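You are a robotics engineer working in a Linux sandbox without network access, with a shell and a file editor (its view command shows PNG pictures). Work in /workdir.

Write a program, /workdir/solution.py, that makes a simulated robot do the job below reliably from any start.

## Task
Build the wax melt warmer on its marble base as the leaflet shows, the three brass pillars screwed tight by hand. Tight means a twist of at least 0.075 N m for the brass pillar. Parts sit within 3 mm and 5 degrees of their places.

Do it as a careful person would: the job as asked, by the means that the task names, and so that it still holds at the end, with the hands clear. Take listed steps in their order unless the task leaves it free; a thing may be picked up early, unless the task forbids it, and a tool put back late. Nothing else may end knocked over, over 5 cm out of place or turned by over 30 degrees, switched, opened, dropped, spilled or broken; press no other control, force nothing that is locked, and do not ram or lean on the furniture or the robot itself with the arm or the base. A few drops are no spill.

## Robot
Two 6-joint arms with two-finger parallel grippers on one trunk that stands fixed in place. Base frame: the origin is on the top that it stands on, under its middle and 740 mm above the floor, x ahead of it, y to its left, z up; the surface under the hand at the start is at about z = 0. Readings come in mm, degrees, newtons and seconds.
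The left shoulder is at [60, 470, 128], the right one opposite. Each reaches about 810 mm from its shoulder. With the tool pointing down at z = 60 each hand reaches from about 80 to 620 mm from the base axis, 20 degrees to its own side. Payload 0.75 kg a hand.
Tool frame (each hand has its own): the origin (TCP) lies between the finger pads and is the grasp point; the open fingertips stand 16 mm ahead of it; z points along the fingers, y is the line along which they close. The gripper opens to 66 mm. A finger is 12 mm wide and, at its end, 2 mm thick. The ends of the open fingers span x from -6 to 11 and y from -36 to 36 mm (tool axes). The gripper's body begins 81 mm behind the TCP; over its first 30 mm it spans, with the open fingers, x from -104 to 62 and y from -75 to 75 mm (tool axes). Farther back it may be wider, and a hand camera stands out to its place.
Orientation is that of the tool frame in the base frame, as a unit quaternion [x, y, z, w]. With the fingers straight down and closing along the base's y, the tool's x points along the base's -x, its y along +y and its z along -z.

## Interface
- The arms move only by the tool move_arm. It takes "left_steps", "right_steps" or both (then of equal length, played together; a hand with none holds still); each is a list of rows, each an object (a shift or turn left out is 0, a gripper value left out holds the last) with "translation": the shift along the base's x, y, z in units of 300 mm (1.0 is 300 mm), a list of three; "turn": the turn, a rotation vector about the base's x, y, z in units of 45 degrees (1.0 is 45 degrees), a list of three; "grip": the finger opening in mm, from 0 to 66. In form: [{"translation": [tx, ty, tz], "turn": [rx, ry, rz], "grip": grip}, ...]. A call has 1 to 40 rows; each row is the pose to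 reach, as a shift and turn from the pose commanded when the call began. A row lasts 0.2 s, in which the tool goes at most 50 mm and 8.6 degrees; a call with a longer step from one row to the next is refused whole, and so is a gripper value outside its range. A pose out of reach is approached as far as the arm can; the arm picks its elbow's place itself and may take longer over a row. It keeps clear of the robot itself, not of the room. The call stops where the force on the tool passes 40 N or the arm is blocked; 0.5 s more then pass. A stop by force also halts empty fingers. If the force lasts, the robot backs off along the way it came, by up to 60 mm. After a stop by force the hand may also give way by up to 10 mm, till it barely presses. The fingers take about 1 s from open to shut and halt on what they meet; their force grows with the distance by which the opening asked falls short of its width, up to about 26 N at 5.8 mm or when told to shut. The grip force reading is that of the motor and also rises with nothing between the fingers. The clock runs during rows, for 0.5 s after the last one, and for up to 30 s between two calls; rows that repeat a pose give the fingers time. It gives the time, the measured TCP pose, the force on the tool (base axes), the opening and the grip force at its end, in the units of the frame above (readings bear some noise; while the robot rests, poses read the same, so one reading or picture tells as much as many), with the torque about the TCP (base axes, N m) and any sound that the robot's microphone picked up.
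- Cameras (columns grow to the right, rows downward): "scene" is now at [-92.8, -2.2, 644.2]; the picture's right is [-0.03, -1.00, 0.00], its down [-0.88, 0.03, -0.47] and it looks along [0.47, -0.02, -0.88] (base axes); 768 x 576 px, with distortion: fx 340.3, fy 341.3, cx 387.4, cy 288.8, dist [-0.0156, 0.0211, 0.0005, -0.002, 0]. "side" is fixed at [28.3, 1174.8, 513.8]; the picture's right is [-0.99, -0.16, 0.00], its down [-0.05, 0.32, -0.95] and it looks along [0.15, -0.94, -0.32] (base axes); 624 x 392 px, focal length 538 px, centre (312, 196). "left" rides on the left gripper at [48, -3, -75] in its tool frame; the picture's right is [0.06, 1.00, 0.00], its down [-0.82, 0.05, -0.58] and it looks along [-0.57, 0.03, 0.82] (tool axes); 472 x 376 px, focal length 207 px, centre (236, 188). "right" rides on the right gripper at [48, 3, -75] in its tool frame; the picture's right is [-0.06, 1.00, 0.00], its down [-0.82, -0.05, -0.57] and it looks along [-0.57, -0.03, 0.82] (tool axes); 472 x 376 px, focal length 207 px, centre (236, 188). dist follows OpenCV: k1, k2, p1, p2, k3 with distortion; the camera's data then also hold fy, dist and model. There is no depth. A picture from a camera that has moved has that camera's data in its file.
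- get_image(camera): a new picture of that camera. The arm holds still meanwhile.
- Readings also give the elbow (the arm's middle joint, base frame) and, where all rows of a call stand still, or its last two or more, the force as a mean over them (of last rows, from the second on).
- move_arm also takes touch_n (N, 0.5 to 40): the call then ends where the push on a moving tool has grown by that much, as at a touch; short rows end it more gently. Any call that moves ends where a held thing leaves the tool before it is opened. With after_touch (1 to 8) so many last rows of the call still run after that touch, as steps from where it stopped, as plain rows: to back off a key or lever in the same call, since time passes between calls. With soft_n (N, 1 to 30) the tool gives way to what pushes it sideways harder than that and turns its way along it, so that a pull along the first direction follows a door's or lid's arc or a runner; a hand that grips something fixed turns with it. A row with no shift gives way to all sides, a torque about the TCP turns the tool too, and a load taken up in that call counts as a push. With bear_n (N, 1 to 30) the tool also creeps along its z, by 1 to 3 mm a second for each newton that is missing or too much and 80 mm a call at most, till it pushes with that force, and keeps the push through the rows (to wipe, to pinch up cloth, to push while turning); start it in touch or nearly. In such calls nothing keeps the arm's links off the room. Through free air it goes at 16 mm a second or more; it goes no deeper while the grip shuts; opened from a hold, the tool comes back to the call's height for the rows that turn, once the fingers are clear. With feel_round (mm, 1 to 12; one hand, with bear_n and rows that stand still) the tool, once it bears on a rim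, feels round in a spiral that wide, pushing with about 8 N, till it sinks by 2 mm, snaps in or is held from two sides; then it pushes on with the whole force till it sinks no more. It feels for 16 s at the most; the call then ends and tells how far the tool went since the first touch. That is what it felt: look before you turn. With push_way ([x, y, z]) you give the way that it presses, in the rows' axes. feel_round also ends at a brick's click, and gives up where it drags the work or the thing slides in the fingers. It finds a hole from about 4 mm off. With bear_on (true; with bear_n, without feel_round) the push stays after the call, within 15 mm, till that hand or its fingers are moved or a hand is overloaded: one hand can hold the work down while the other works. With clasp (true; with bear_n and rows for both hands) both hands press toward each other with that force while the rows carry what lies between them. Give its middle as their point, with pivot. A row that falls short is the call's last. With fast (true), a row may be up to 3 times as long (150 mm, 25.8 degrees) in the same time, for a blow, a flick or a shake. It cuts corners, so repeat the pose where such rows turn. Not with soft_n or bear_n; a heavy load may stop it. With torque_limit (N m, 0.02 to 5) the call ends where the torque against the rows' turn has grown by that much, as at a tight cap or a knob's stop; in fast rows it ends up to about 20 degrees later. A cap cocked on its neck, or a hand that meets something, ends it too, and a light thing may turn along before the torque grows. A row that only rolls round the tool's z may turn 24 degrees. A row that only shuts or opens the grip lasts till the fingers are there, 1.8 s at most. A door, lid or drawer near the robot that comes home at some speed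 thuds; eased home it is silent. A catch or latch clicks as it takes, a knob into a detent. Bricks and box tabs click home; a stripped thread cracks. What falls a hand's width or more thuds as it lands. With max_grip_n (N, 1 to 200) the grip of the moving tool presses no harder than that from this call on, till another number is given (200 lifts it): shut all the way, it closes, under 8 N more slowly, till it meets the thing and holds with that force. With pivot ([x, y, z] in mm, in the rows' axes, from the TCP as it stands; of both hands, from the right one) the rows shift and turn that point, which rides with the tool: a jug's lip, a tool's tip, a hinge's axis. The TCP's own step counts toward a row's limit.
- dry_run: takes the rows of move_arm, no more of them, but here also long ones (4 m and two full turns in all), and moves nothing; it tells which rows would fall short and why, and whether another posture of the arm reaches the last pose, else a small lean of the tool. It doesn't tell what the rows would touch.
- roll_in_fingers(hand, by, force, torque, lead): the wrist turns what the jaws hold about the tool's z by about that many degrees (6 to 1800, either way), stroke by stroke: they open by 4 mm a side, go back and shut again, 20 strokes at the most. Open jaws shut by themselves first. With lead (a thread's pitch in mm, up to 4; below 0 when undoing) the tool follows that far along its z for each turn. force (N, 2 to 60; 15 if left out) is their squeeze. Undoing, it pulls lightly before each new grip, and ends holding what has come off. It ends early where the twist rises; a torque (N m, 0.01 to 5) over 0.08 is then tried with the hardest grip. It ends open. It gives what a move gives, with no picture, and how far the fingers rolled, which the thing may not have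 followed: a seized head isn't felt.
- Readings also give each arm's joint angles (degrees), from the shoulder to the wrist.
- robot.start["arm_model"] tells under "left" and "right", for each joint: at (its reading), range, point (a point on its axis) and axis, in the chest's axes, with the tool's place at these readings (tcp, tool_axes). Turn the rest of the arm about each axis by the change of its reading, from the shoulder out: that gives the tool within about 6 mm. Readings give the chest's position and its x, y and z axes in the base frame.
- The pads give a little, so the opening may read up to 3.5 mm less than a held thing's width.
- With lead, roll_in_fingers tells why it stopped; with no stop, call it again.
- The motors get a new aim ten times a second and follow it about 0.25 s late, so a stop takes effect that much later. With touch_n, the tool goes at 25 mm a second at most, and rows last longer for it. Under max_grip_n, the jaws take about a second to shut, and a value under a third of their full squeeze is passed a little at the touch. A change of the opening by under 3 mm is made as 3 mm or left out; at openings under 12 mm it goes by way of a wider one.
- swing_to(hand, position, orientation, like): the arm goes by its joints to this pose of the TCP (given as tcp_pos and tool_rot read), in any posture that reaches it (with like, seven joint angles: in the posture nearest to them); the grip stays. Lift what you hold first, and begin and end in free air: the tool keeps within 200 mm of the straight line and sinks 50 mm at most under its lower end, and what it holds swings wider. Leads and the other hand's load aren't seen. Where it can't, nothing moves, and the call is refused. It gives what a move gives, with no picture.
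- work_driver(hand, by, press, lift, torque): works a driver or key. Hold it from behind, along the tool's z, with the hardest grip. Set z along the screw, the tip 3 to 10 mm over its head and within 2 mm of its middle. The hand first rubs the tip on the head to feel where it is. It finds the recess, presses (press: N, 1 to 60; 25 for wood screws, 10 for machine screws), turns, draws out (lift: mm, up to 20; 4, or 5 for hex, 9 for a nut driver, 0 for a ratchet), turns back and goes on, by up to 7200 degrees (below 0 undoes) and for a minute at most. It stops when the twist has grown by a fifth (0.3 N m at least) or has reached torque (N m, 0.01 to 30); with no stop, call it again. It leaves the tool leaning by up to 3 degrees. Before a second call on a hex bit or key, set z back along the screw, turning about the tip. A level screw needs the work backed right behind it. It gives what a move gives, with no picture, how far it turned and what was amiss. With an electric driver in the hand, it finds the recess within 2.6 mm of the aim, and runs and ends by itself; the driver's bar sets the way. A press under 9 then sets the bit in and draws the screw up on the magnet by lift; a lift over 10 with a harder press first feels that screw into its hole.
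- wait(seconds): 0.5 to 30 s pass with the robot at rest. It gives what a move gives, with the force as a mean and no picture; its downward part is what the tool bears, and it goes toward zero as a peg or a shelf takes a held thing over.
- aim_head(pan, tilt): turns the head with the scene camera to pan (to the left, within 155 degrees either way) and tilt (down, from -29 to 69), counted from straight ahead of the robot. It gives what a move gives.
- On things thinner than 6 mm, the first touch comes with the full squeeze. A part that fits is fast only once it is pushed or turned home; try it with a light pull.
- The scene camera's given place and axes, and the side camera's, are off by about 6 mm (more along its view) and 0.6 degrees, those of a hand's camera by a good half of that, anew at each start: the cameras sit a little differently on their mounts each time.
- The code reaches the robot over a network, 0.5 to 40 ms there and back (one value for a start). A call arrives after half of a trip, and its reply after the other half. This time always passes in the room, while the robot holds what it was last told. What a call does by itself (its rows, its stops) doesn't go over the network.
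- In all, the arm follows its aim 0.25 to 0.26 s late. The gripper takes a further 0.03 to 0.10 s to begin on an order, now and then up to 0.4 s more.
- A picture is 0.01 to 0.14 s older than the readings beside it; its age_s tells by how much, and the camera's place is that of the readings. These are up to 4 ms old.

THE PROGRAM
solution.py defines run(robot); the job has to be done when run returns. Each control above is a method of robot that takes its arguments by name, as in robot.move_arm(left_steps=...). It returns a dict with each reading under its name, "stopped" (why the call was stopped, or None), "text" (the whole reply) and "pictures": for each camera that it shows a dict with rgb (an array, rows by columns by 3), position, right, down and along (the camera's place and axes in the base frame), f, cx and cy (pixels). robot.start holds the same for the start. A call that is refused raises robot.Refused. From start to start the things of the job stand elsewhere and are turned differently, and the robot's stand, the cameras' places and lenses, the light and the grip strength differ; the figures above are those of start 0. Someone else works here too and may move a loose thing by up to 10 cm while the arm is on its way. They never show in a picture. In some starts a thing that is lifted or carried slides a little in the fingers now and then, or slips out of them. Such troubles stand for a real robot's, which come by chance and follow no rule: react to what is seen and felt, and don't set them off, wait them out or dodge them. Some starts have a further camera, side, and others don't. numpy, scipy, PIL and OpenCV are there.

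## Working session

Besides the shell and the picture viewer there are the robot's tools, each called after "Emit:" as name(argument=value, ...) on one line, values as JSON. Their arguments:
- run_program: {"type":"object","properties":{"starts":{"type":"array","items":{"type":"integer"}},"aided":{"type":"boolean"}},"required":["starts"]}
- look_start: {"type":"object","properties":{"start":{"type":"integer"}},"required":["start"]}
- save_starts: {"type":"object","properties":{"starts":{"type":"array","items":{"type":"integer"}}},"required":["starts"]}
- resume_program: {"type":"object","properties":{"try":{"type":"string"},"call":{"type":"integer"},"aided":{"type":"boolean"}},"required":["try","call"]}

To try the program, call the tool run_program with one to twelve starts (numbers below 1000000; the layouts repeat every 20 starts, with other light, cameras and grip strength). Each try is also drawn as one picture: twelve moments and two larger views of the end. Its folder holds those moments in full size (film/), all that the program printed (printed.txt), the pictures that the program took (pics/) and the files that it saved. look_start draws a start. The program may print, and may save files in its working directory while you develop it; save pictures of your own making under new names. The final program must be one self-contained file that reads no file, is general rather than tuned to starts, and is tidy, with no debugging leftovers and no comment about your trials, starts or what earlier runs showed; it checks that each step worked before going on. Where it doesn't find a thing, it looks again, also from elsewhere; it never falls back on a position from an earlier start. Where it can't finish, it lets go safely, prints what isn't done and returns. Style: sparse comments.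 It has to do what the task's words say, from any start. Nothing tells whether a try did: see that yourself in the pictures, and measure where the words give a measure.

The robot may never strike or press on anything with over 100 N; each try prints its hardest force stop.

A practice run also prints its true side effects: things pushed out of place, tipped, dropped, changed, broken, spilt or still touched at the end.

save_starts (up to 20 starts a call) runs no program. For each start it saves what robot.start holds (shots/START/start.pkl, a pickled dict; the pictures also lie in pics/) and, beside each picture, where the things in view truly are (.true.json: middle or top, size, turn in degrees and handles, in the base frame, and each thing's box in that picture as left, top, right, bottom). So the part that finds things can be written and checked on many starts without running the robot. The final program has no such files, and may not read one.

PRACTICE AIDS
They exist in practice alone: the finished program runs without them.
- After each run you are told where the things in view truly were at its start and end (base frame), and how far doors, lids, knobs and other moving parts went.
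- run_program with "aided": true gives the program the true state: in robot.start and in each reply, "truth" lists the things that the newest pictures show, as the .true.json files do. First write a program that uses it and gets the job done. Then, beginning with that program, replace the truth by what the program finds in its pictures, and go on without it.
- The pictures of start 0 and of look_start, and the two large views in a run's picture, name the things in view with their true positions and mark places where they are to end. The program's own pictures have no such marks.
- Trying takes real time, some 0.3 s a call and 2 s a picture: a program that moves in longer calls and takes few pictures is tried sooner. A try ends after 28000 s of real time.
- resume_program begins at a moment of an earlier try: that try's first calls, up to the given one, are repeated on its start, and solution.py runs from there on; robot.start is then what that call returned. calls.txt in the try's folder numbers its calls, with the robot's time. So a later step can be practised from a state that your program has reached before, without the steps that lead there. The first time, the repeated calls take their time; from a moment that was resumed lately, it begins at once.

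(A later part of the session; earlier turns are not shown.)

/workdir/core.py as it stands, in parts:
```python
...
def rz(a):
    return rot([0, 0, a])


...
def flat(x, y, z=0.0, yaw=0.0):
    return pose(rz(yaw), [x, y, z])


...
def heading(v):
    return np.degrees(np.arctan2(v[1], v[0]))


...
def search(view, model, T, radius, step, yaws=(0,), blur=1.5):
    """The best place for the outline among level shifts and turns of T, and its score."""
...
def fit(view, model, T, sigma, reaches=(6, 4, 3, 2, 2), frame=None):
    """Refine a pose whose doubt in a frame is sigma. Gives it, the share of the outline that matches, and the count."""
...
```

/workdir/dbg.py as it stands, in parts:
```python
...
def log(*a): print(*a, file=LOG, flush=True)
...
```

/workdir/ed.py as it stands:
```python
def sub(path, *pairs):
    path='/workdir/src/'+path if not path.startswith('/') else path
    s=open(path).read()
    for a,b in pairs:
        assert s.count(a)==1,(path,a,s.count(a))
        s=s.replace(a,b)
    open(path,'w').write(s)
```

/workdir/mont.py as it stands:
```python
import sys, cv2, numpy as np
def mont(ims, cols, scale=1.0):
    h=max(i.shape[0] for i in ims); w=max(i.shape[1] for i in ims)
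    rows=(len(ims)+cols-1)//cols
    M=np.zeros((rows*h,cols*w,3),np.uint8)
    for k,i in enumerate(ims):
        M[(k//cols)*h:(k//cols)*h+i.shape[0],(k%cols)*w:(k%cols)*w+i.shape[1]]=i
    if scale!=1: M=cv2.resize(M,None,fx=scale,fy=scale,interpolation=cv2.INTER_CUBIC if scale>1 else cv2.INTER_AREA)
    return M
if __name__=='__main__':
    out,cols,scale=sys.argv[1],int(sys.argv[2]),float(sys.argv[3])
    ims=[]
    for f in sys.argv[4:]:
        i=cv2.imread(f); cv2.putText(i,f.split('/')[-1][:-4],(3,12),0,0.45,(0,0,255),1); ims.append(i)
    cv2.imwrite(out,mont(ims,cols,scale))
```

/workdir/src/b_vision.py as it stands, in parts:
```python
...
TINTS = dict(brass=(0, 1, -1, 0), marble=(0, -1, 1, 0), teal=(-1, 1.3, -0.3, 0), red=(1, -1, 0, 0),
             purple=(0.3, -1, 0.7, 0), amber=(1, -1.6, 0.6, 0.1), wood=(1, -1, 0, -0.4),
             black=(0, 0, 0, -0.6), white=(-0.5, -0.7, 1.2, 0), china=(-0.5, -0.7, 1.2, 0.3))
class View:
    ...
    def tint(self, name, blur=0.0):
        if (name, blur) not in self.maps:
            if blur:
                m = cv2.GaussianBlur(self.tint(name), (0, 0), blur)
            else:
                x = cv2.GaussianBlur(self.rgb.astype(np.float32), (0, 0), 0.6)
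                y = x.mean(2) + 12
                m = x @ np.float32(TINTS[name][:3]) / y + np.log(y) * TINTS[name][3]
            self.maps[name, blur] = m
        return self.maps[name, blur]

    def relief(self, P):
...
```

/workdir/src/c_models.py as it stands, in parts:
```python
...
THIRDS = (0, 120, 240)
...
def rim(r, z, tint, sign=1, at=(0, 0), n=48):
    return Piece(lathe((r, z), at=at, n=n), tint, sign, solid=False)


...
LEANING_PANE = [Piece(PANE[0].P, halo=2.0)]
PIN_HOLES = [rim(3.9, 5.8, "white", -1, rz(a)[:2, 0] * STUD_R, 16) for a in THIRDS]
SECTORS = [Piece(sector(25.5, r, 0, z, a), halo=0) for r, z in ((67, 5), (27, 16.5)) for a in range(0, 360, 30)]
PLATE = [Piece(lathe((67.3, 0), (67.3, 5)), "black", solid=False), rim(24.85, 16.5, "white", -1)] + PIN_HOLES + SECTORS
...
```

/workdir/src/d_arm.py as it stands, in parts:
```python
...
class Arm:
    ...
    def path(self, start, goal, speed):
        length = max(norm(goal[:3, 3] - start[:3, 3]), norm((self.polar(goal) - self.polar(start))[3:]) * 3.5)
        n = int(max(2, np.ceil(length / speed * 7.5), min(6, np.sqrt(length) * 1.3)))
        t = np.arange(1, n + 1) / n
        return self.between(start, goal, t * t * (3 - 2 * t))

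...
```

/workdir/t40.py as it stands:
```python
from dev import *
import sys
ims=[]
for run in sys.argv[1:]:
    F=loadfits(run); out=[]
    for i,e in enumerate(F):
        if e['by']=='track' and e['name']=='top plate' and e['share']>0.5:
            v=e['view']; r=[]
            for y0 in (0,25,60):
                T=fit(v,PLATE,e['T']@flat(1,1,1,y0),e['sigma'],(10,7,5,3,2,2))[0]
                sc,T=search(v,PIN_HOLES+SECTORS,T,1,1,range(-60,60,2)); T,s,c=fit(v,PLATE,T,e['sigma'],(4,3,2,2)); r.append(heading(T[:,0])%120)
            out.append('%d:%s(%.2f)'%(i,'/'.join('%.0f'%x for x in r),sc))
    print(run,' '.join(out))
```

View /workdir/v/a.png

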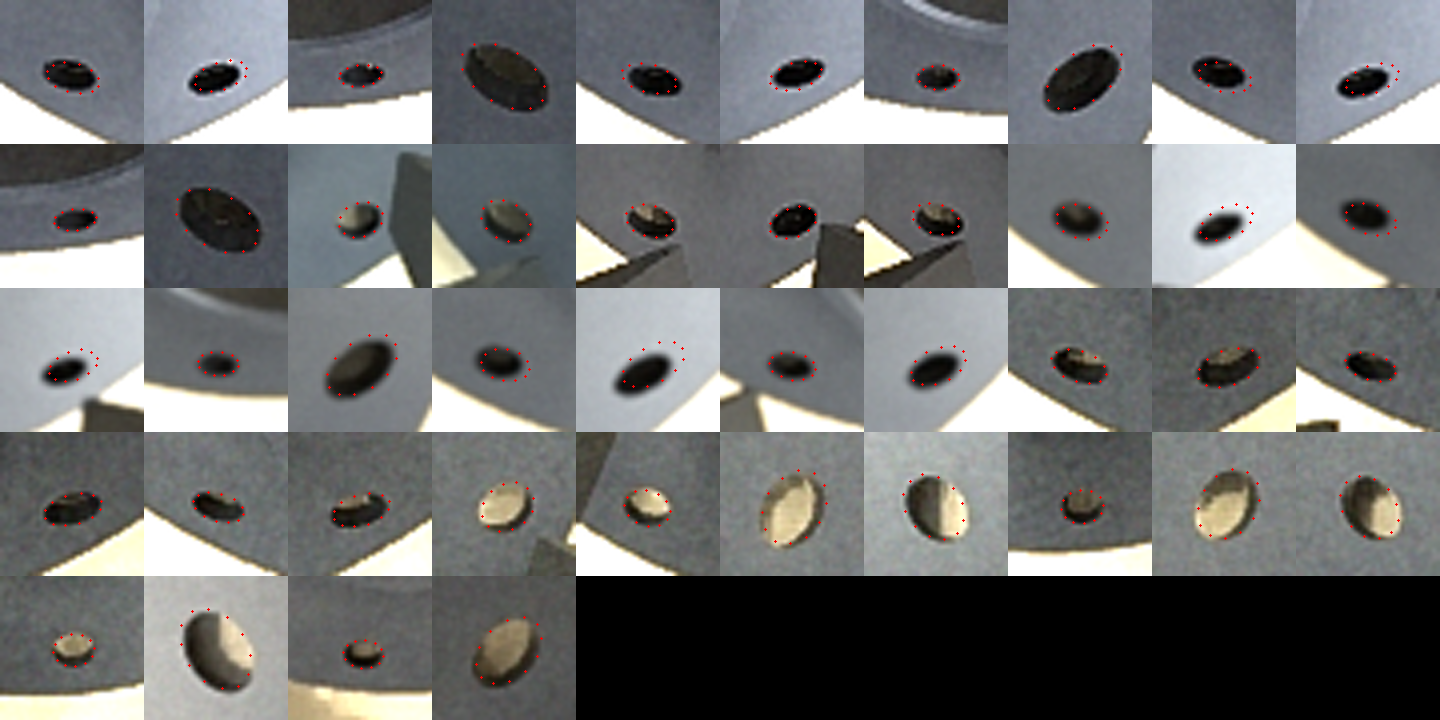

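```bash
cd /workdir && cat > t42.py <<'EOF'
from dev import *
E=pickle.load(open('/tmp/plate.pkl','rb'))
def odd(v):
    x=cv2.GaussianBlur(v.rgb,(0,0),0.6); m=cv2.medianBlur(x,31); d=np.log((x+12.0)/(m+12.0))
    d=np.sqrt((d.mean(2))**2+((d[...,0]-d[...,2])*2)**2); v.maps['odd',0.0]=np.minimum(d,0.35).astype(np.float32)
def H(t,s,r=3.9,z=5.8): return [rim(r,z,t,s,rz(a)[:2,0]*56,16) for a in THIRDS]
for nm,holes in (('white',H('white',-1)),('both',H('white',-1)+H('black',1)),('both5',H('white',-1,z=5)+H('black',1,z=5)),('odd',H('odd',1)),('odd5',H('odd',1,z=5))):
    out=[]; S=[]; Sh=[]
    for run,i,e in E:
        v=e['view']; odd(v); M=PLATE[:2]+holes+SECTORS; r=[]
        for y0 in (0,25,61):
            T=fit(v,M,e['T']@flat(1,1,1,y0),e['sigma'],(10,7,5,3,2,2))[0]
            sc,T=search(v,holes+SECTORS,T,1,1,range(-60,60,2)); T,s,c=fit(v,M,T,e['sigma'],(4,3,2,2)); r.append(heading(T[:,0])%120)
        out.append('%.1f%s'%(np.mean(r),'~%.1f'%np.ptp(r) if np.ptp(r)>0.3 else '')); S.append(sc); Sh.append(s)
    print(nm,' '.join(out),'score',np.percentile(S,[0,50]),'share',np.mean(Sh).round(3))
EOF
python t42.py
```

```text
white 24.8~2.2 25.9 25.2~1.6 25.9~0.3 26.0~1.6 26.2 77.2 117.5 117.3 25.7~3.2 27.1 25.4~0.5 24.6~2.9 25.8 83.3 83.0~0.4 83.6 24.9 24.8 55.2 86.3 score [0.11 0.18] share 0.937
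both 25.5~1.8 26.0 24.9~2.2 25.7 26.1 26.2 77.2 117.4 117.3 24.9~3.2 26.2~2.8 25.5 24.6~2.8 26.0~0.5 83.4 82.8 83.7 24.9 24.7 55.1 86.3 score [0.19 0.26] share 0.918
both5 26.0~1.1 26.7 25.6~0.4 25.6 25.4 26.8 77.3 117.7 117.9 25.7~1.4 26.2 25.6 24.6~1.5 25.3~0.4 83.4 82.9 83.3 24.9 24.7 55.1 86.3 score [0.19 0.26] share 0.919
odd 25.3 26.0 25.3 25.7 25.2 26.2 77.4 117.6 118.0 25.7 25.7 25.3 24.9 24.8 83.3 83.3 83.4 24.8 24.7 55.2 86.4 score [0.2  0.27] share 0.973
odd5 25.5~0.6 26.9 25.5 25.7~1.1 25.7~0.3 26.8 77.6 117.6~0.8 118.3 25.7~0.3 25.6~0.6 25.6~1.0 24.1 24.1 83.2 82.8 82.7 24.9 24.7 55.2 86.4 score [0.19 0.27] share 0.962
```

```bash
cd /workdir && cat > /tmp/e.py <<'EOF'
import sys; sys.path.insert(0,'/workdir')
from ed import sub
sub('b_vision.py',
('''        if (name, blur) not in self.maps:
            if blur:
                m = cv2.GaussianBlur(self.tint(name), (0, 0), blur)
            else:
                x = cv2.GaussianBlur(self.rgb.astype(np.float32), (0, 0), 0.6)
                y = x.mean(2) + 12
                m = x @ np.float32(TINTS[name][:3]) / y + np.log(y) * TINTS[name][3]
            self.maps[name, blur] = m
        return self.maps[name, blur]
''','''        """How much each pixel has of a tint. The tint "hole" is its difference from what lies around it."""
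        if (name, blur) not in self.maps:
            x = cv2.GaussianBlur(self.rgb.astype(np.float32), (0, 0), 0.6)
            if blur:
                m = cv2.GaussianBlur(self.tint(name), (0, 0), blur)
            elif name == "hole":
                d = np.log((x + 12) / (cv2.medianBlur(self.rgb, 31) + np.float32(12)))
                m = np.minimum(np.hypot(d.mean(2), 2 * (d[..., 0] - d[..., 2])), 0.35)
            else:
                y = x.mean(2) + 12
                m = x @ np.float32(TINTS[name][:3]) / y + np.log(y) * TINTS[name][3]
            self.maps[name, blur] = m
        return self.maps[name, blur]
'''))
sub('c_models.py',('rim(3.9, 5.8, "white", -1, rz','rim(3.9, 5.8, "hole", 1, rz'))
EOF
python /tmp/e.py && ./build.sh dbg.py && python t40.py 025_start21 025_start25 025_start28 025_start32 025_start36; python t8.py 0 20 | cut -c1-200
```

```text
025_start21 103:25/25/25(0.23) 105:26/26/26(0.32) 107:25/25/25(0.23) 109:26/26/26(0.41) 111:25/25/25(0.24) 113:26/26/26(0.38) 115:25/25/25(0.23) 117:26/26/26(0.31) 119:25/25/25(0.23) 121:26/26/26(0.35) 123:25/25/25(0.23) 125:26/26/26(0.66) 127:25/25/25(0.23) 129:26/26/26(0.31)
025_start25 103:77/77/77(0.34)
025_start28 106:118/118/118(0.27) 107:118/118/118(0.32)
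025_start32 119:26/26/26(0.25) 120:26/26/26(0.27) 122:25/25/25(0.50) 126:25/25/25(0.24) 127:25/25/25(0.26)
025_start36 104:83/83/83(0.20) 106:83/83/83(0.23) 108:83/83/83(0.23) 164:25/25/25(0.56) 166:25/25/25(0.66) 221:55/55/55(0.66)
 0 h:l 0(-259,71) l:r 0(-18,36) | P r 0(-17,67) r 8(-113,55) r 0(-53,-5) | G l 8(-90,40) l 8(-71,35) --- | p:r 0(-244,61) d:r 0(-30,67) w:l15(-225,58) 1s
 1 h:l 0(-192,-28) l:l 0(-173,-22) | P l 8(56,-5) l15(64,-113) r22(66,51) | G l 8(-168,-55) l 8(-127,-60) l 8(-84,15) | p:r38(-99,59) d:l 0(67,12) w:l 0(16,18) 1s
 2 h:l15(-312,71) l:l15(-88,75) | P r 0(-44,6) r 8(-121,67) r 0(-72,41) | G r14(74,-1) l 8(-61,86) l14(-40,86) | p:r 0(-220,60) d:r 0(-41,66) w:l30(-145,54) 2s
 3 h:l 0(-149,49) l:l 0(-117,53) | P l30(47,-90) r 0(-6,77) r22(-113,61) | G l 8(-142,11) l 8(-109,80) l 8(-73,29) | p:r22(-279,64) d:r22(-202,67) w:l 8(-177,61) 2s
 4 h:l 0(-89,31) l:l15(-286,37) | P l22(64,6) l30(61,-111) r22(5,56) | G l 8(-157,5) l 8(-118,-6) l 8(-77,69) | p:r38(-158,64) d:l 0(-68,66) w:l 0(-11,71) 2s
 5 h:l 0(-280,10) l:l 0(-13,15) | P r15(-55,54) r15(-24,61) r 0(64,30) | G l 8(-150,-23) l 8(-131,-20) l 8(-106,54) | p:r 8(-165,69) d:r 8(-57,74) w:l 0(-46,52) 1s
 6 h:l 0(-303,-31) l:l 0(-313,-26) | P l 0(46,14) l 0(64,-66) l 8(59,-13) | G l 8(-170,-62) l 8(-125,-62) l 8(-79,15) | p:l22(73,-72) d:r38(-31,71) w:l 0(-150,14) 2s
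 7 h:l 0(-234,61) l:l 0(40,66) | P r 0(31,74) r30(-98,56) r15(4,55) | G l 8(-166,88) l 8(-128,23) l 8(-87,45) | p:l15(-37,38) d:r22(-216,54) w:l 8(-65,73) 1s
 8 h:l 0(-229,-23) l:l 8(70,-46) | P l 8(52,3) l 8(71,-83) r 8(-8,53) | G l 8(-215,-49) l 8(-184,-57) l 8(-149,18) | p:r22(-175,69) d:r22(-72,71) w:l 0(-85,22) 2s
 9 h:l 0(-83,52) l:l 0(-226,56) | P l22(57,5) r22(-86,53) r 0(20,71) | G l 8(-136,15) l 8(-105,25) l 8(-70,90) | p:r22(-286,59) d:r22(-59,61) w:l 8(-58,64) 2s
10 h:l 0(-275,-5) l:l 0(-1,0) | P l15(51,-14) l22(40,-117) r 0(41,64) | G l 8(-184,-37) l 8(-179,-35) l 8(-166,40) | p:r15(-150,78) d:r22(-51,58) w:l 0(-48,39) 2s
11 h:l 8(14,52) l:l 8(-320,57) | P r30(-129,69) r22(-66,73) r 8(21,57) | G l 8(-159,46) l 8(-123,48) --- | p:l22(54,31) d:r22(-123,76) w:l15(-59,67) 2s
12 h:l 8(-92,6) l:l 0(-101,39) | P l30(56,-28) r30(-47,70) r15(47,49) | G l 8(-167,3) l 8(-131,1) l 8(-92,79) | p:r30(-265,60) d:r30(-105,65) w:l 0(-58,75) 1s
13 h:l 8(-83,58) l:l 8(-177,62) | P r 0(-14,-5) r 8(-120,58) r 0(-54,47) | G r20(73,-37) l 8(-51,48) l 8(-18,67) | p:r 0(-225,56) d:r 0(-100,61) w:l15(-121,72) 1s
14 h:r 0(14,39) l:l 8(-225,49) | P r 8(-153,55) r 8(-133,55) r 0(-80,1) | G l 8(-98,39) l 8(-58,40) --- | p:r 0(-195,68) d:l38(75,-29) w:l15(-249,59) 1s
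15 h:l22(-125,59) l:r 8(60,-4) | P r 0(24,73) r 0(-16,52) r 0(-54,-15) | G l14(-118,83) l14(-78,86) r20(82,-49) | p:r 0(-292,50) d:r 0(-191,55) w:l30(-109,66) 2s
16 h:l 0(-316,14) l:l 0(-32,19) | P l 8(59,-36) l15(49,-28) l15(63,27) | G l 8(-117,-21) l 8(-76,36) l 8(-33,5) | p:l38(49,-65) d:r38(-108,62) w:l 0(-73,56) 2s
17 h:l 0(-64,11) l:l 0(-211,16) | P l15(65,-3) r15(-80,75) r 0(4,49) | G l 8(-164,-23) l 8(-155,-18) l 8(-140,53) | p:r15(-228,63) d:r15(-90,68) w:l 0(-17,53) 2s
18 h:l 8(-203,61) l:l 8(18,65) | P l30(38,38) l30(60,-53) r 8(14,60) | G l 8(-152,65) l 8(-109,50) --- | p:r22(-222,76) d:r30(-1,52) w:l15(-79,74) 1s
19 h:l 0(-233,0) l:l 0(-27,5) | P l 8(66,29) l15(59,-84) r 8(17,74) | G l 8(-143,-23) l 8(-108,-36) l 8(-70,37) | p:r30(-230,59) d:r30(-71,64) w:l 0(-157,43) 2s
```

Emit:
run_program(starts=[21,24,36,20,22,23,26,29,30,31])

```text
start 21: the program ran to its end; ended at 700 s after 386 calls; force stops 0; side effects: none; picture: runs/027_start21/film.png
truly, at the start (base frame, mm): marble warmer base middle [342.0, 120.0, 15.0], turned -88.0 degrees; teal tealight holder middle [336.0, 390.0, 13.0], turned -98.0 degrees; red night light middle [228.0, 211.0, 11.0], turned 175.0 degrees; amber pane middle [306.0, 280.0, 48.0], turned -95.0 degrees; amber pane middle [356.0, 275.0, 48.0], turned -95.0 degrees; amber pane middle [406.0, 271.0, 48.0], turned -95.0 degrees; black top plate middle [402.0, -145.0, 9.0], turned 56.0 degrees; white melt dish middle [484.0, 114.0, 11.0], turned 124.0 degrees; purple wax melt middle [489.0, 210.0, 10.0], turned -167.0 degrees; brass pillar middle [376.0, 8.0, 59.0], turned -98.0 degrees; brass pillar middle [425.0, 1.0, 59.0], turned -98.0 degrees; brass pillar middle [475.0, -6.0, 59.0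], turned -98.0 degrees; pane stand middle [356.0, 275.0, 12.0], turned -95.0 degrees; pillar block middle [425.0, 1.0, 11.0], turned -98.0 degrees; medium mould tube middle [373.0, -280.0, 40.0], turned -90.0 degrees; wide mould tube middle [278.0, -280.0, 31.0], turned -90.0 degrees
truly, at the end (base frame, mm): marble warmer base middle [340.0, 137.0, 15.0], turned -90.0 degrees; teal tealight holder middle [341.0, 137.0, 31.0], turned -98.0 degrees; red night light middle [341.0, 136.0, 48.0], turned 146.0 degrees; amber pane middle [361.0, 104.0, 56.0], turned 30.0 degrees; amber pane middle [302.0, 137.0, 56.0], turned -90.0 degrees; amber pane middle [360.0, 170.0, 56.0], turned -30.0 degrees; black top plate middle [341.0, 138.0, 122.0], turned 30.0 degrees; white melt dish middle [340.0, 137.0, 135.0], turned 65.0 degrees; purple wax melt middle [341.0, 137.0, 145.0], turned 179.0 degrees; brass pillar middle [313.0, 89.0, 71.0], turned -105.0 degrees; brass pillar middle [397.0, 138.0, 71.0], turned -105.0 degrees; brass pillar middle [312.0, 186.0, 71.0], turned -105.0 degrees; yellow mould foot middle [278.0, -370.0, 10.0], turned -90.0 degrees; red mould foot middle [373.0, -370.0, 10.0], turned -90.0 degrees; wide mould tube middle [278.0, -280.0, 31.0], turned -90.0 degrees; medium mould tube middle [373.0, -280.0, 40.0], turned -90.0 degrees
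  TROUBLE t580 c323 f116 the top plate has moved 65.9 [ 395.4 -148.7   57.5]
hol lig pil pil pil pan pan pan pla dis mel [1090, 1080, 1098]

start 24: the program ran to its end; ended at 750 s after 410 calls; force stops 0; side effects: none; picture: runs/027_start24/film.png
truly, at the start (base frame, mm): marble warmer base middle [403.0, 93.0, 15.0], turned -92.0 degrees; teal tealight holder middle [440.0, 366.0, 13.0], turned 49.0 degrees; red night light middle [133.0, 355.0, 11.0], turned -93.0 degrees; amber pane middle [296.0, 247.0, 48.0], turned -95.0 degrees; amber pane middle [346.0, 242.0, 48.0], turned -95.0 degrees; amber pane middle [395.0, 238.0, 48.0], turned -95.0 degrees; black top plate middle [359.0, -193.0, 9.0], turned -178.0 degrees; white melt dish middle [238.0, 92.0, 11.0], turned 15.0 degrees; purple wax melt middle [513.0, 330.0, 10.0], turned -10.0 degrees; brass pillar middle [358.0, -75.0, 59.0], turned -91.0 degrees; brass pillar middle [408.0, -76.0, 59.0], turned -91.0 degrees; brass pillar middle [458.0, -77.0, 59.0], turned -91.0 degrees; pane stand middle [346.0, 242.0, 12.0], turned -95.0 degrees; pillar block middle [408.0, -76.0, 11.0], turned -91.0 degrees; medium mould tube middle [373.0, -330.0, 40.0], turned -90.0 degrees; wide mould tube middle [278.0, -330.0, 31.0], turned -90.0 degrees
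truly, at the end (base frame, mm): marble warmer base middle [400.0, 105.0, 15.0], turned -90.0 degrees; teal tealight holder middle [401.0, 104.0, 31.0], turned 18.0 degrees; red night light middle [401.0, 104.0, 48.0], turned -168.0 degrees; amber pane middle [421.0, 70.0, 56.0], turned 30.0 degrees; amber pane middle [362.0, 105.0, 56.0], turned -90.0 degrees; amber pane middle [420.0, 138.0, 56.0], turned -31.0 degrees; black top plate middle [400.0, 104.0, 122.0], turned 149.0 degrees; white melt dish middle [400.0, 105.0, 135.0], turned 15.0 degrees; purple wax melt middle [399.0, 104.0, 145.0], turned -40.0 degrees; brass pillar middle [456.0, 104.0, 71.0], turned -75.0 degrees; brass pillar middle [373.0, 153.0, 71.0], turned -76.0 degrees; brass pillar middle [372.0, 56.0, 71.0], turned -75.0 degrees; yellow mould foot middle [278.0, -420.0, 10.0], turned -90.0 degrees; red mould foot middle [373.0, -420.0, 10.0], turned -90.0 degrees; wide mould tube middle [278.0, -330.0, 31.0], turned -90.0 degrees; medium mould tube middle [373.0, -330.0, 40.0], turned -90.0 degrees
  SLID t109 c38 f13 teal holder [ 0.9  0.1 13.   0.   0.4  0. ]
  TROUBLE t169 c70 f31 the brass pillar has moved 31.9 [367.4 -76.5 151.5]
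  SLID t573 c322 f98 amber pane [ 1.9  0.  -2.4  0.2  0.5 -0. ]
  TROUBLE t633 c349 f116 the top plate has moved 66.0 [ 365.7 -202.6   58.6]
hol lig pil pil pil pan pan pan pla dis mel [1095, 1091, 1087]

start 36: the program ran to its end; ended at 1553 s after 844 calls; force stops 0; side effects: none; picture: runs/027_start36/film.png
truly, at the start (base frame, mm): marble warmer base middle [382.0, 97.0, 15.0], turned 1.0 degrees; teal tealight holder middle [190.0, 392.0, 13.0], turned -64.0 degrees; red night light middle [512.0, 457.0, 11.0], turned -161.0 degrees; amber pane middle [368.0, 270.0, 48.0], turned -89.0 degrees; amber pane middle [418.0, 271.0, 48.0], turned -89.0 degrees; amber pane middle [468.0, 271.0, 48.0], turned -89.0 degrees; black top plate middle [200.0, -184.0, 9.0], turned -7.0 degrees; white melt dish middle [434.0, -125.0, 11.0], turned -73.0 degrees; purple wax melt middle [458.0, 372.0, 10.0], turned 146.0 degrees; brass pillar middle [236.0, -62.0, 59.0], turned -86.0 degrees; brass pillar middle [286.0, -59.0, 59.0], turned -86.0 degrees; brass pillar middle [335.0, -55.0, 59.0], turned -86.0 degrees; pillar block middle [286.0, -59.0, 11.0], turned -86.0 degrees; pane stand middle [418.0, 271.0, 12.0], turned -89.0 degrees; medium mould tube middle [373.0, -330.0, 40.0], turned -90.0 degrees; wide mould tube middle [278.0, -330.0, 31.0], turned -90.0 degrees
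truly, at the end (base frame, mm): marble warmer base middle [380.0, 105.0, 15.0], turned 2.0 degrees; teal tealight holder middle [380.0, 105.0, 31.0], turned -92.0 degrees; red night light middle [380.0, 104.0, 48.0], turned 156.0 degrees; amber pane middle [345.0, 123.0, 56.0], turned -118.0 degrees; amber pane middle [381.0, 65.0, 56.0], turned 2.0 degrees; amber pane middle [413.0, 125.0, 56.0], turned -58.0 degrees; black top plate middle [379.0, 104.0, 122.0], turned 2.0 degrees; white melt dish middle [379.0, 104.0, 135.0], turned -40.0 degrees; purple wax melt middle [378.0, 104.0, 145.0], turned 118.0 degrees; brass pillar middle [429.0, 79.0, 71.0], turned -88.0 degrees; brass pillar middle [332.0, 75.0, 71.0], turned -103.0 degrees; brass pillar middle [378.0, 161.0, 71.0], turned -71.0 degrees; yellow mould foot middle [278.0, -420.0, 10.0], turned -90.0 degrees; red mould foot middle [373.0, -420.0, 10.0], turned -90.0 degrees; wide mould tube middle [278.0, -330.0, 31.0], turned -90.0 degrees; medium mould tube middle [373.0, -330.0, 40.0], turned -90.0 degrees
  TROUBLE t603 c336 f110 the amber pane does not go in 2.3 [350.6 118.1  85. ]
  SLID t628 c349 f121 amber pane [ 2.9 -0.1 -1.4  0.1  2.  -0.3]
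  TROUBLE t676 c375 f134 the amber pane does not go in 2.3 [345.2 107.6  89.3]
  TROUBLE t753 c412 f158 the amber pane does not go in 2.3 [357.  128.4  87.7]
  TROUBLE t826 c450 f182 the amber pane does not go in 1.9 [422.6 113.5  88. ]
  TROUBLE t896 c487 f206 the amber pane does not go in 1.9 [421.7 113.7  88.4]
  TROUBLE t968 c527 f230 the amber pane does not go in 1.9 [421.6 113.9  89.8]
  TROUBLE t1037 c564 f254 the amber pane does not go in 1.9 [421.7 114.3  88.2]
  TROUBLE t1116 c608 f278 the amber pane does not go in 1.9 [421.5 115.6  88.6]
  TROUBLE t1184 c645 f302 the amber pane does not go in 1.9 [421.4 115.8  88.4]
  SLID t1226 c670 f316 amber pane [ 1.5  0.5 -0.2 -0.3  2.5  0.2]
  TROUBLE t1270 c694 f326 the amber pane does not go in 1.9 [422.3 114.6  89.8]
  TROUBLE t1310 c716 f343 the amber pane needs another grasp 10.6 [417.  118.3 136.1]
hol lig pil pil pil pan pan pan pan pan pan pan pan pan pan pan pan pan pan pan pan pan pan pan pan pan pan pan pan pan pan pan pan pan pan pan pan pan pan pan pan pan pan pan pan pan pan pan pan pan pan pan pan pan pan pan pan pan pan pan pan pan pan pan pan pan pan pan pan pan pan pan pan pan pan pan pan pan pan pan pan pan pla dis mel [1086, 1096, 1113]

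start 20: the program ran to its end; ended at 749 s after 410 calls; force stops 0; side effects: none; picture: runs/027_start20/film.png
truly, at the start (base frame, mm): marble warmer base middle [308.0, -23.0, 15.0], turned -100.0 degrees; teal tealight holder middle [176.0, 288.0, 13.0], turned 151.0 degrees; red night light middle [179.0, -16.0, 11.0], turned -87.0 degrees; amber pane middle [302.0, 141.0, 48.0], turned -72.0 degrees; amber pane middle [350.0, 157.0, 48.0], turned -72.0 degrees; amber pane middle [397.0, 173.0, 48.0], turned -72.0 degrees; black top plate middle [121.0, -243.0, 9.0], turned -70.0 degrees; white melt dish middle [482.0, -301.0, 11.0], turned -11.0 degrees; purple wax melt middle [301.0, 278.0, 10.0], turned 155.0 degrees; brass pillar middle [286.0, -165.0, 59.0], turned -84.0 degrees; brass pillar middle [336.0, -159.0, 59.0], turned -84.0 degrees; brass pillar middle [386.0, -154.0, 59.0], turned -84.0 degrees; pane stand middle [350.0, 157.0, 12.0], turned -72.0 degrees; warmer leaflet middle [578.0, 63.0, 133.0], turned -94.0 degrees; medium mould tube middle [323.0, -430.0, 40.0], turned -90.0 degrees; pillar block middle [336.0, -159.0, 11.0], turned -84.0 degrees
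truly, at the end (base frame, mm): marble warmer base middle [295.0, -32.0, 15.0], turned -102.0 degrees; teal tealight holder middle [295.0, -32.0, 31.0], turned 139.0 degrees; red night light middle [294.0, -32.0, 48.0], turned -99.0 degrees; amber pane middle [307.0, -69.0, 56.0], turned -162.0 degrees; amber pane middle [257.0, -23.0, 56.0], turned -102.0 degrees; amber pane middle [322.0, -3.0, 56.0], turned -43.0 degrees; black top plate middle [295.0, -31.0, 122.0], turned -102.0 degrees; white melt dish middle [296.0, -31.0, 135.0], turned 37.0 degrees; purple wax melt middle [296.0, -30.0, 145.0], turned 143.0 degrees; brass pillar middle [278.0, 22.0, 71.0], turned -72.0 degrees; brass pillar middle [257.0, -73.0, 71.0], turned -69.0 degrees; brass pillar middle [350.0, -44.0, 71.0], turned -58.0 degrees; medium mould tube middle [323.0, -430.0, 40.0], turned -90.0 degrees; wide mould tube middle [228.0, -430.0, 31.0], turned -90.0 degrees; slim mould tube middle [418.0, -430.0, 50.0], turned -90.0 degrees; red mould foot middle [323.0, -520.0, 10.0], turned -90.0 degrees
  SLID t397 c223 f73 brass pillar [-0.4 -1.   3.   0.5 -0.3 -0. ]
  SLID t500 c287 f86 amber pane [ 2.8 -0.3  4.8  0.3  0.9  0. ]
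  TROUBLE t515 c297 f92 the amber pane needs another grasp 10.7 [263.2 -26.6 136.3]
  SLID t580 c324 f104 amber pane [ 2.7 -0.2  6.   0.2  0.7 -0.2]
  SLID t611 c340 f113 amber pane [ 2.4 -0.1  1.8  0.2  0.7 -0.2]
hol lig pil pil pil pan pan pan pan pla dis mel [1110, 1110, 1104]

start 22: the program ran to its end; ended at 706 s after 387 calls; force stops 0; side effects: none; picture: runs/027_start22/film.png
truly, at the start (base frame, mm): marble warmer base middle [360.0, -58.0, 15.0], turned -178.0 degrees; teal tealight holder middle [195.0, 305.0, 13.0], turned -130.0 degrees; red night light middle [417.0, 195.0, 11.0], turned -94.0 degrees; amber pane middle [235.0, 109.0, 48.0], turned -101.0 degrees; amber pane middle [284.0, 99.0, 48.0], turned -101.0 degrees; amber pane middle [333.0, 90.0, 48.0], turned -101.0 degrees; black top plate middle [291.0, -355.0, 9.0], turned -83.0 degrees; white melt dish middle [459.0, -275.0, 11.0], turned 163.0 degrees; purple wax melt middle [467.0, 287.0, 10.0], turned 132.0 degrees; brass pillar middle [284.0, -172.0, 59.0], turned -96.0 degrees; brass pillar middle [333.0, -177.0, 59.0], turned -96.0 degrees; brass pillar middle [383.0, -182.0, 59.0], turned -96.0 degrees; pane stand middle [284.0, 99.0, 12.0], turned -101.0 degrees; medium mould tube middle [373.0, -480.0, 40.0], turned -90.0 degrees; slim mould tube middle [468.0, -480.0, 50.0], turned -90.0 degrees; warmer leaflet middle [615.0, -2.0, 133.0], turned -93.0 degrees
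truly, at the end (base frame, mm): marble warmer base middle [355.0, -68.0, 15.0], turned -179.0 degrees; teal tealight holder middle [355.0, -69.0, 31.0], turned -141.0 degrees; red night light middle [355.0, -68.0, 48.0], turned -123.0 degrees; amber pane middle [320.0, -89.0, 56.0], turned -59.0 degrees; amber pane middle [390.0, -88.0, 56.0], turned -119.0 degrees; amber pane middle [355.0, -30.0, 56.0], turned 1.0 degrees; black top plate middle [355.0, -69.0, 122.0], turned -60.0 degrees; white melt dish middle [355.0, -69.0, 135.0], turned -166.0 degrees; purple wax melt middle [355.0, -69.0, 145.0], turned 112.0 degrees; brass pillar middle [403.0, -40.0, 71.0], turned -70.0 degrees; brass pillar middle [356.0, -124.0, 71.0], turned -85.0 degrees; brass pillar middle [306.0, -41.0, 71.0], turned -57.0 degrees; wide mould tube middle [278.0, -480.0, 31.0], turned -90.0 degrees; medium mould tube middle [373.0, -480.0, 40.0], turned -90.0 degrees; yellow mould foot middle [278.0, -570.0, 10.0], turned -90.0 degrees; red mould foot middle [373.0, -570.0, 10.0], turned -90.0 degrees
hol lig pil pil pil pan pan pan pla dis mel [1118, 1110, 1128]

start 23: the program ran to its end; ended at 822 s after 447 calls; force stops 0; side effects: none; picture: runs/027_start23/film.png
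truly, at the start (base frame, mm): marble warmer base middle [367.0, 40.0, 15.0], turned 10.0 degrees; teal tealight holder middle [390.0, 436.0, 13.0], turned 77.0 degrees; red night light middle [199.0, 130.0, 11.0], turned -129.0 degrees; amber pane middle [281.0, 202.0, 48.0], turned -89.0 degrees; amber pane middle [331.0, 203.0, 48.0], turned -89.0 degrees; amber pane middle [381.0, 204.0, 48.0], turned -89.0 degrees; black top plate middle [156.0, -229.0, 9.0], turned -171.0 degrees; white melt dish middle [345.0, -251.0, 11.0], turned -130.0 degrees; purple wax melt middle [339.0, 291.0, 10.0], turned 91.0 degrees; brass pillar middle [275.0, -125.0, 59.0], turned -91.0 degrees; brass pillar middle [325.0, -126.0, 59.0], turned -91.0 degrees; brass pillar middle [375.0, -127.0, 59.0], turned -91.0 degrees; pillar block middle [325.0, -126.0, 11.0], turned -91.0 degrees; pane stand middle [331.0, 203.0, 12.0], turned -89.0 degrees; medium mould tube middle [323.0, -380.0, 40.0], turned -90.0 degrees; slim mould tube middle [418.0, -380.0, 50.0], turned -90.0 degrees
truly, at the end (base frame, mm): marble warmer base middle [365.0, 50.0, 15.0], turned 10.0 degrees; teal tealight holder middle [365.0, 50.0, 31.0], turned 30.0 degrees; red night light middle [365.0, 50.0, 48.0], turned -106.0 degrees; amber pane middle [372.0, 12.0, 56.0], turned 10.0 degrees; amber pane middle [329.0, 63.0, 56.0], turned -110.0 degrees; amber pane middle [396.0, 75.0, 56.0], turned -50.0 degrees; black top plate middle [365.0, 51.0, 122.0], turned 130.0 degrees; white melt dish middle [365.0, 50.0, 135.0], turned -119.0 degrees; purple wax melt middle [365.0, 49.0, 145.0], turned 100.0 degrees; brass pillar middle [355.0, 105.0, 71.0], turned -80.0 degrees; brass pillar middle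 [418.0, 31.0, 71.0], turned -82.0 degrees; brass pillar middle [323.0, 14.0, 71.0], turned -80.0 degrees; medium mould tube middle [323.0, -380.0, 40.0], turned -90.0 degrees; red mould foot middle [323.0, -470.0, 10.0], turned -90.0 degrees; wide mould tube middle [228.0, -380.0, 31.0], turned -90.0 degrees; yellow mould foot middle [228.0, -470.0, 10.0], turned -90.0 degrees
  SLID t297 c151 f56 brass pillar [ 5.8  0.1 -4.  -0.1  5.7  0.1]
  TROUBLE t700 c381 f129 the top plate does not sit right 10.8 [351.9  57.7 241.7]
hol lig pil pil pil pil pan pan pan pla pla pla dis mel mel [1096, 1096, 1096]

start 26: the program ran to its end; ended at 734 s after 395 calls; force stops 0; side effects: none; picture: runs/027_start26/film.png
truly, at the start (base frame, mm): marble warmer base middle [344.0, 127.0, 15.0], turned -80.0 degrees; teal tealight holder middle [191.0, 368.0, 13.0], turned -70.0 degrees; red night light middle [214.0, 455.0, 11.0], turned 174.0 degrees; amber pane middle [327.0, 331.0, 48.0], turned -102.0 degrees; amber pane middle [376.0, 321.0, 48.0], turned -102.0 degrees; amber pane middle [425.0, 311.0, 48.0], turned -102.0 degrees; black top plate middle [241.0, -146.0, 9.0], turned -94.0 degrees; white melt dish middle [560.0, -156.0, 11.0], turned -121.0 degrees; purple wax melt middle [391.0, 465.0, 10.0], turned 39.0 degrees; brass pillar middle [254.0, -14.0, 59.0], turned -88.0 degrees; brass pillar middle [304.0, -12.0, 59.0], turned -88.0 degrees; brass pillar middle [354.0, -11.0, 59.0], turned -88.0 degrees; pane stand middle [376.0, 321.0, 12.0], turned -102.0 degrees; pillar block middle [304.0, -12.0, 11.0], turned -88.0 degrees; medium mould tube middle [373.0, -280.0, 40.0], turned -90.0 degrees; warmer leaflet middle [620.0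, 127.0, 133.0], turned -84.0 degrees
truly, at the end (base frame, mm): marble warmer base middle [343.0, 136.0, 15.0], turned -80.0 degrees; teal tealight holder middle [343.0, 135.0, 31.0], turned -76.0 degrees; red night light middle [344.0, 135.0, 48.0], turned 123.0 degrees; amber pane middle [368.0, 106.0, 56.0], turned -140.0 degrees; amber pane middle [356.0, 172.0, 56.0], turned -20.0 degrees; amber pane middle [305.0, 129.0, 56.0], turned -80.0 degrees; black top plate middle [343.0, 135.0, 122.0], turned -80.0 degrees; white melt dish middle [343.0, 134.0, 135.0], turned -77.0 degrees; purple wax melt middle [343.0, 134.0, 145.0], turned -12.0 degrees; brass pillar middle [398.0, 146.0, 71.0], turned -125.0 degrees; brass pillar middle [324.0, 83.0, 71.0], turned -126.0 degrees; brass pillar middle [307.0, 179.0, 71.0], turned -80.0 degrees; yellow mould foot middle [278.0, -370.0, 10.0], turned -90.0 degrees; red mould foot middle [373.0, -370.0, 10.0], turned -90.0 degrees; wide mould tube middle [278.0, -280.0, 31.0], turned -90.0 degrees; medium mould tube middle [373.0, -280.0, 40.0], turned -90.0 degrees
  SLID t306 c157 f57 brass pillar [ 3.8 -0.3 -0.6  0.3  3.3  0. ]
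hol lig pil pil pil pil pil pan pan pan pla dis mel [1099, 1095, 1122]

start 29: the program ran to its end; ended at 734 s after 404 calls; force stops 0; side effects: none; picture: runs/027_start29/film.png
truly, at the start (base frame, mm): marble warmer base middle [364.0, 34.0, 15.0], turned -71.0 degrees; teal tealight holder middle [193.0, 91.0, 13.0], turned 98.0 degrees; red night light middle [185.0, 251.0, 11.0], turned 49.0 degrees; amber pane middle [291.0, 201.0, 48.0], turned -86.0 degrees; amber pane middle [340.0, 205.0, 48.0], turned -86.0 degrees; amber pane middle [390.0, 208.0, 48.0], turned -86.0 degrees; black top plate middle [145.0, -211.0, 9.0], turned 82.0 degrees; white melt dish middle [528.0, -279.0, 11.0], turned 140.0 degrees; purple wax melt middle [483.0, 301.0, 10.0], turned -152.0 degrees; brass pillar middle [293.0, -98.0, 59.0], turned -95.0 degrees; brass pillar middle [342.0, -102.0, 59.0], turned -95.0 degrees; brass pillar middle [392.0, -106.0, 59.0], turned -95.0 degrees; pane stand middle [340.0, 205.0, 12.0], turned -86.0 degrees; pillar block middle [342.0, -102.0, 11.0], turned -95.0 degrees; warmer leaflet middle [607.0, 2.0, 133.0], turned -81.0 degrees; medium mould tube middle [373.0, -380.0, 40.0], turned -90.0 degrees
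truly, at the end (base frame, mm): marble warmer base middle [366.0, 34.0, 15.0], turned -69.0 degrees; teal tealight holder middle [366.0, 34.0, 31.0], turned 120.0 degrees; red night light middle [366.0, 34.0, 48.0], turned 55.0 degrees; amber pane middle [397.0, 9.0, 56.0], turned -129.0 degrees; amber pane middle [372.0, 72.0, 56.0], turned -9.0 degrees; amber pane middle [330.0, 20.0, 56.0], turned -69.0 degrees; black top plate middle [366.0, 33.0, 122.0], turned 51.0 degrees; white melt dish middle [365.0, 33.0, 135.0], turned 176.0 degrees; purple wax melt middle [365.0, 33.0, 145.0], turned 170.0 degrees; brass pillar middle [418.0, 55.0, 71.0], turned -84.0 degrees; brass pillar middle [322.0, 69.0, 71.0], turned -68.0 degrees; brass pillar middle [357.0, -21.0, 71.0], turned -99.0 degrees; wide mould tube middle [278.0, -380.0, 31.0], turned -90.0 degrees; yellow mould foot middle [278.0, -470.0, 10.0], turned -90.0 degrees; medium mould tube middle [373.0, -380.0, 40.0], turned -90.0 degrees; red mould foot middle [373.0, -470.0, 10.0], turned -90.0 degrees
hol lig pil pil pil pan pan pan pla dis mel mel mel [1083, 1080, 1108]

start 30: the program ran to its end; ended at 774 s after 429 calls; force stops 0; side effects: none; picture: runs/027_start30/film.png
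truly, at the start (base frame, mm): marble warmer base middle [302.0, 63.0, 15.0], turned -87.0 degrees; teal tealight holder middle [237.0, 382.0, 13.0], turned 20.0 degrees; red night light middle [419.0, 144.0, 11.0], turned 150.0 degrees; amber pane middle [237.0, 220.0, 48.0], turned -56.0 degrees; amber pane middle [279.0, 248.0, 48.0], turned -56.0 degrees; amber pane middle [320.0, 277.0, 48.0], turned -56.0 degrees; black top plate middle [310.0, -186.0, 9.0], turned 99.0 degrees; white melt dish middle [473.0, -164.0, 11.0], turned 6.0 degrees; purple wax melt middle [413.0, 214.0, 10.0], turned -85.0 degrees; brass pillar middle [276.0, -65.0, 59.0], turned -89.0 degrees; brass pillar middle [326.0, -64.0, 59.0], turned -89.0 degrees; brass pillar middle [376.0, -63.0, 59.0], turned -89.0 degrees; pillar block middle [326.0, -64.0, 11.0], turned -89.0 degrees; pane stand middle [279.0, 248.0, 12.0], turned -56.0 degrees; medium mould tube middle [323.0, -330.0, 40.0], turned -90.0 degrees; slim mould tube middle [418.0, -330.0, 50.0], turned -90.0 degrees
truly, at the end (base frame, mm): marble warmer base middle [302.0, 67.0, 15.0], turned -86.0 degrees; teal tealight holder middle [303.0, 67.0, 31.0], turned -7.0 degrees; red night light middle [303.0, 66.0, 48.0], turned 137.0 degrees; amber pane middle [324.0, 34.0, 56.0], turned -146.0 degrees; amber pane middle [320.0, 101.0, 56.0], turned -26.0 degrees; amber pane middle [264.0, 64.0, 56.0], turned -86.0 degrees; black top plate middle [303.0, 67.0, 122.0], turned 154.0 degrees; white melt dish middle [302.0, 67.0, 135.0], turned 40.0 degrees; purple wax melt middle [303.0, 67.0, 145.0], turned -113.0 degrees; brass pillar middle [358.0, 70.0, 71.0], turned -102.0 degrees; brass pillar middle [271.0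, 113.0, 71.0], turned -87.0 degrees; brass pillar middle [278.0, 17.0, 71.0], turned -66.0 degrees; red mould foot middle [323.0, -420.0, 10.0], turned -90.0 degrees; yellow mould foot middle [228.0, -420.0, 10.0], turned -90.0 degrees; medium mould tube middle [323.0, -330.0, 40.0], turned -90.0 degrees; wide mould tube middle [228.0, -330.0, 31.0], turned -90.0 degrees
  SLID t115 c40 f14 teal holder [ 0.2 -0.1  3.3  0.   0.5  0. ]
  TROUBLE t646 c361 f121 the top plate has moved 65.9 [ 313.2 -189.9   55.1]
hol lig pil pil pil pan pan pan pan pan pla dis mel [1112, 1139, 1110]

start 31: the program ran to its end; ended at 1213 s after 639 calls; force stops 0; side effects: none; picture: runs/027_start31/film.png
truly, at the start (base frame, mm): marble warmer base middle [405.0, 27.0, 15.0], turned -79.0 degrees; teal tealight holder middle [582.0, 390.0, 13.0], turned -112.0 degrees; red night light middle [119.0, 302.0, 11.0], turned -25.0 degrees; amber pane middle [259.0, 212.0, 48.0], turned -98.0 degrees; amber pane middle [309.0, 206.0, 48.0], turned -98.0 degrees; amber pane middle [358.0, 199.0, 48.0], turned -98.0 degrees; black top plate middle [206.0, -134.0, 9.0], turned -112.0 degrees; white melt dish middle [446.0, -256.0, 11.0], turned 169.0 degrees; purple wax melt middle [486.0, 247.0, 10.0], turned 17.0 degrees; brass pillar middle [366.0, -141.0, 59.0], turned -90.0 degrees; brass pillar middle [416.0, -141.0, 59.0], turned -90.0 degrees; brass pillar middle [466.0, -141.0, 59.0], turned -90.0 degrees; pillar block middle [416.0, -141.0, 11.0], turned -90.0 degrees; pane stand middle [309.0, 206.0, 12.0], turned -98.0 degrees; wide mould tube middle [278.0, -380.0, 31.0], turned -90.0 degrees; medium mould tube middle [373.0, -380.0, 40.0],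 turned -90.0 degrees
truly, at the end (base frame, mm): marble warmer base middle [402.0, 23.0, 15.0], turned -85.0 degrees; teal tealight holder middle [402.0, 23.0, 31.0], turned -152.0 degrees; red night light middle [402.0, 22.0, 48.0], turned -6.0 degrees; amber pane middle [424.0, -9.0, 56.0], turned -145.0 degrees; amber pane middle [418.0, 58.0, 56.0], turned -25.0 degrees; amber pane middle [363.0, 20.0, 56.0], turned -85.0 degrees; black top plate middle [402.0, 22.0, 122.0], turned -86.0 degrees; white melt dish middle [402.0, 22.0, 135.0], turned -171.0 degrees; purple wax melt middle [402.0, 22.0, 145.0], turned -9.0 degrees; brass pillar middle [457.0, 27.0, 71.0], turned -80.0 degrees; brass pillar middle [370.0, 69.0, 71.0], turned -84.0 degrees; brass pillar middle [377.0, -28.0, 71.0], turned -100.0 degrees; wide mould tube middle [278.0, -380.0, 31.0], turned -90.0 degrees; yellow mould foot middle [278.0, -470.0, 10.0], turned -90.0 degrees; medium mould tube middle [373.0, -380.0, 40.0], turned -90.0 degrees; red mould foot middle [373.0, -470.0, 10.0], turned -90.0 degrees
  TROUBLE t678 c333 f102 the amber pane needs another grasp 10.9 [366.7  15.4 136.1]
  SLID t827 c403 f134 top plate [ 2.8 -0.5  2.4  0.  -0.1 -0. ]
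  TROUBLE t841 c413 f140 the top plate does not sit right 63.3 [390.8  43.4 244.3]
  TROUBLE t930 c472 f158 the top plate does not go in 54.9 [409.6  20.4 147.9]
  TROUBLE t994 c515 f174 the top plate does not go in 54.9 [408.2  21.7 147.7]
  TROUBLE t1057 c557 f190 the top plate does not go in 54.9 [406.9  23.9 145.5]
  TROUBLE t1078 c569 f197 the top plate needs another grasp 63.8 [206.  -74.   61.2]
hol lig pil pil pil pil pan pan pan pan pla pla pla pla pla pla pla pla pla pla pla pla pla pla pla pla pla pla pla pla pla pla pla pla pla dis mel [1101, 1101, 1127]
```

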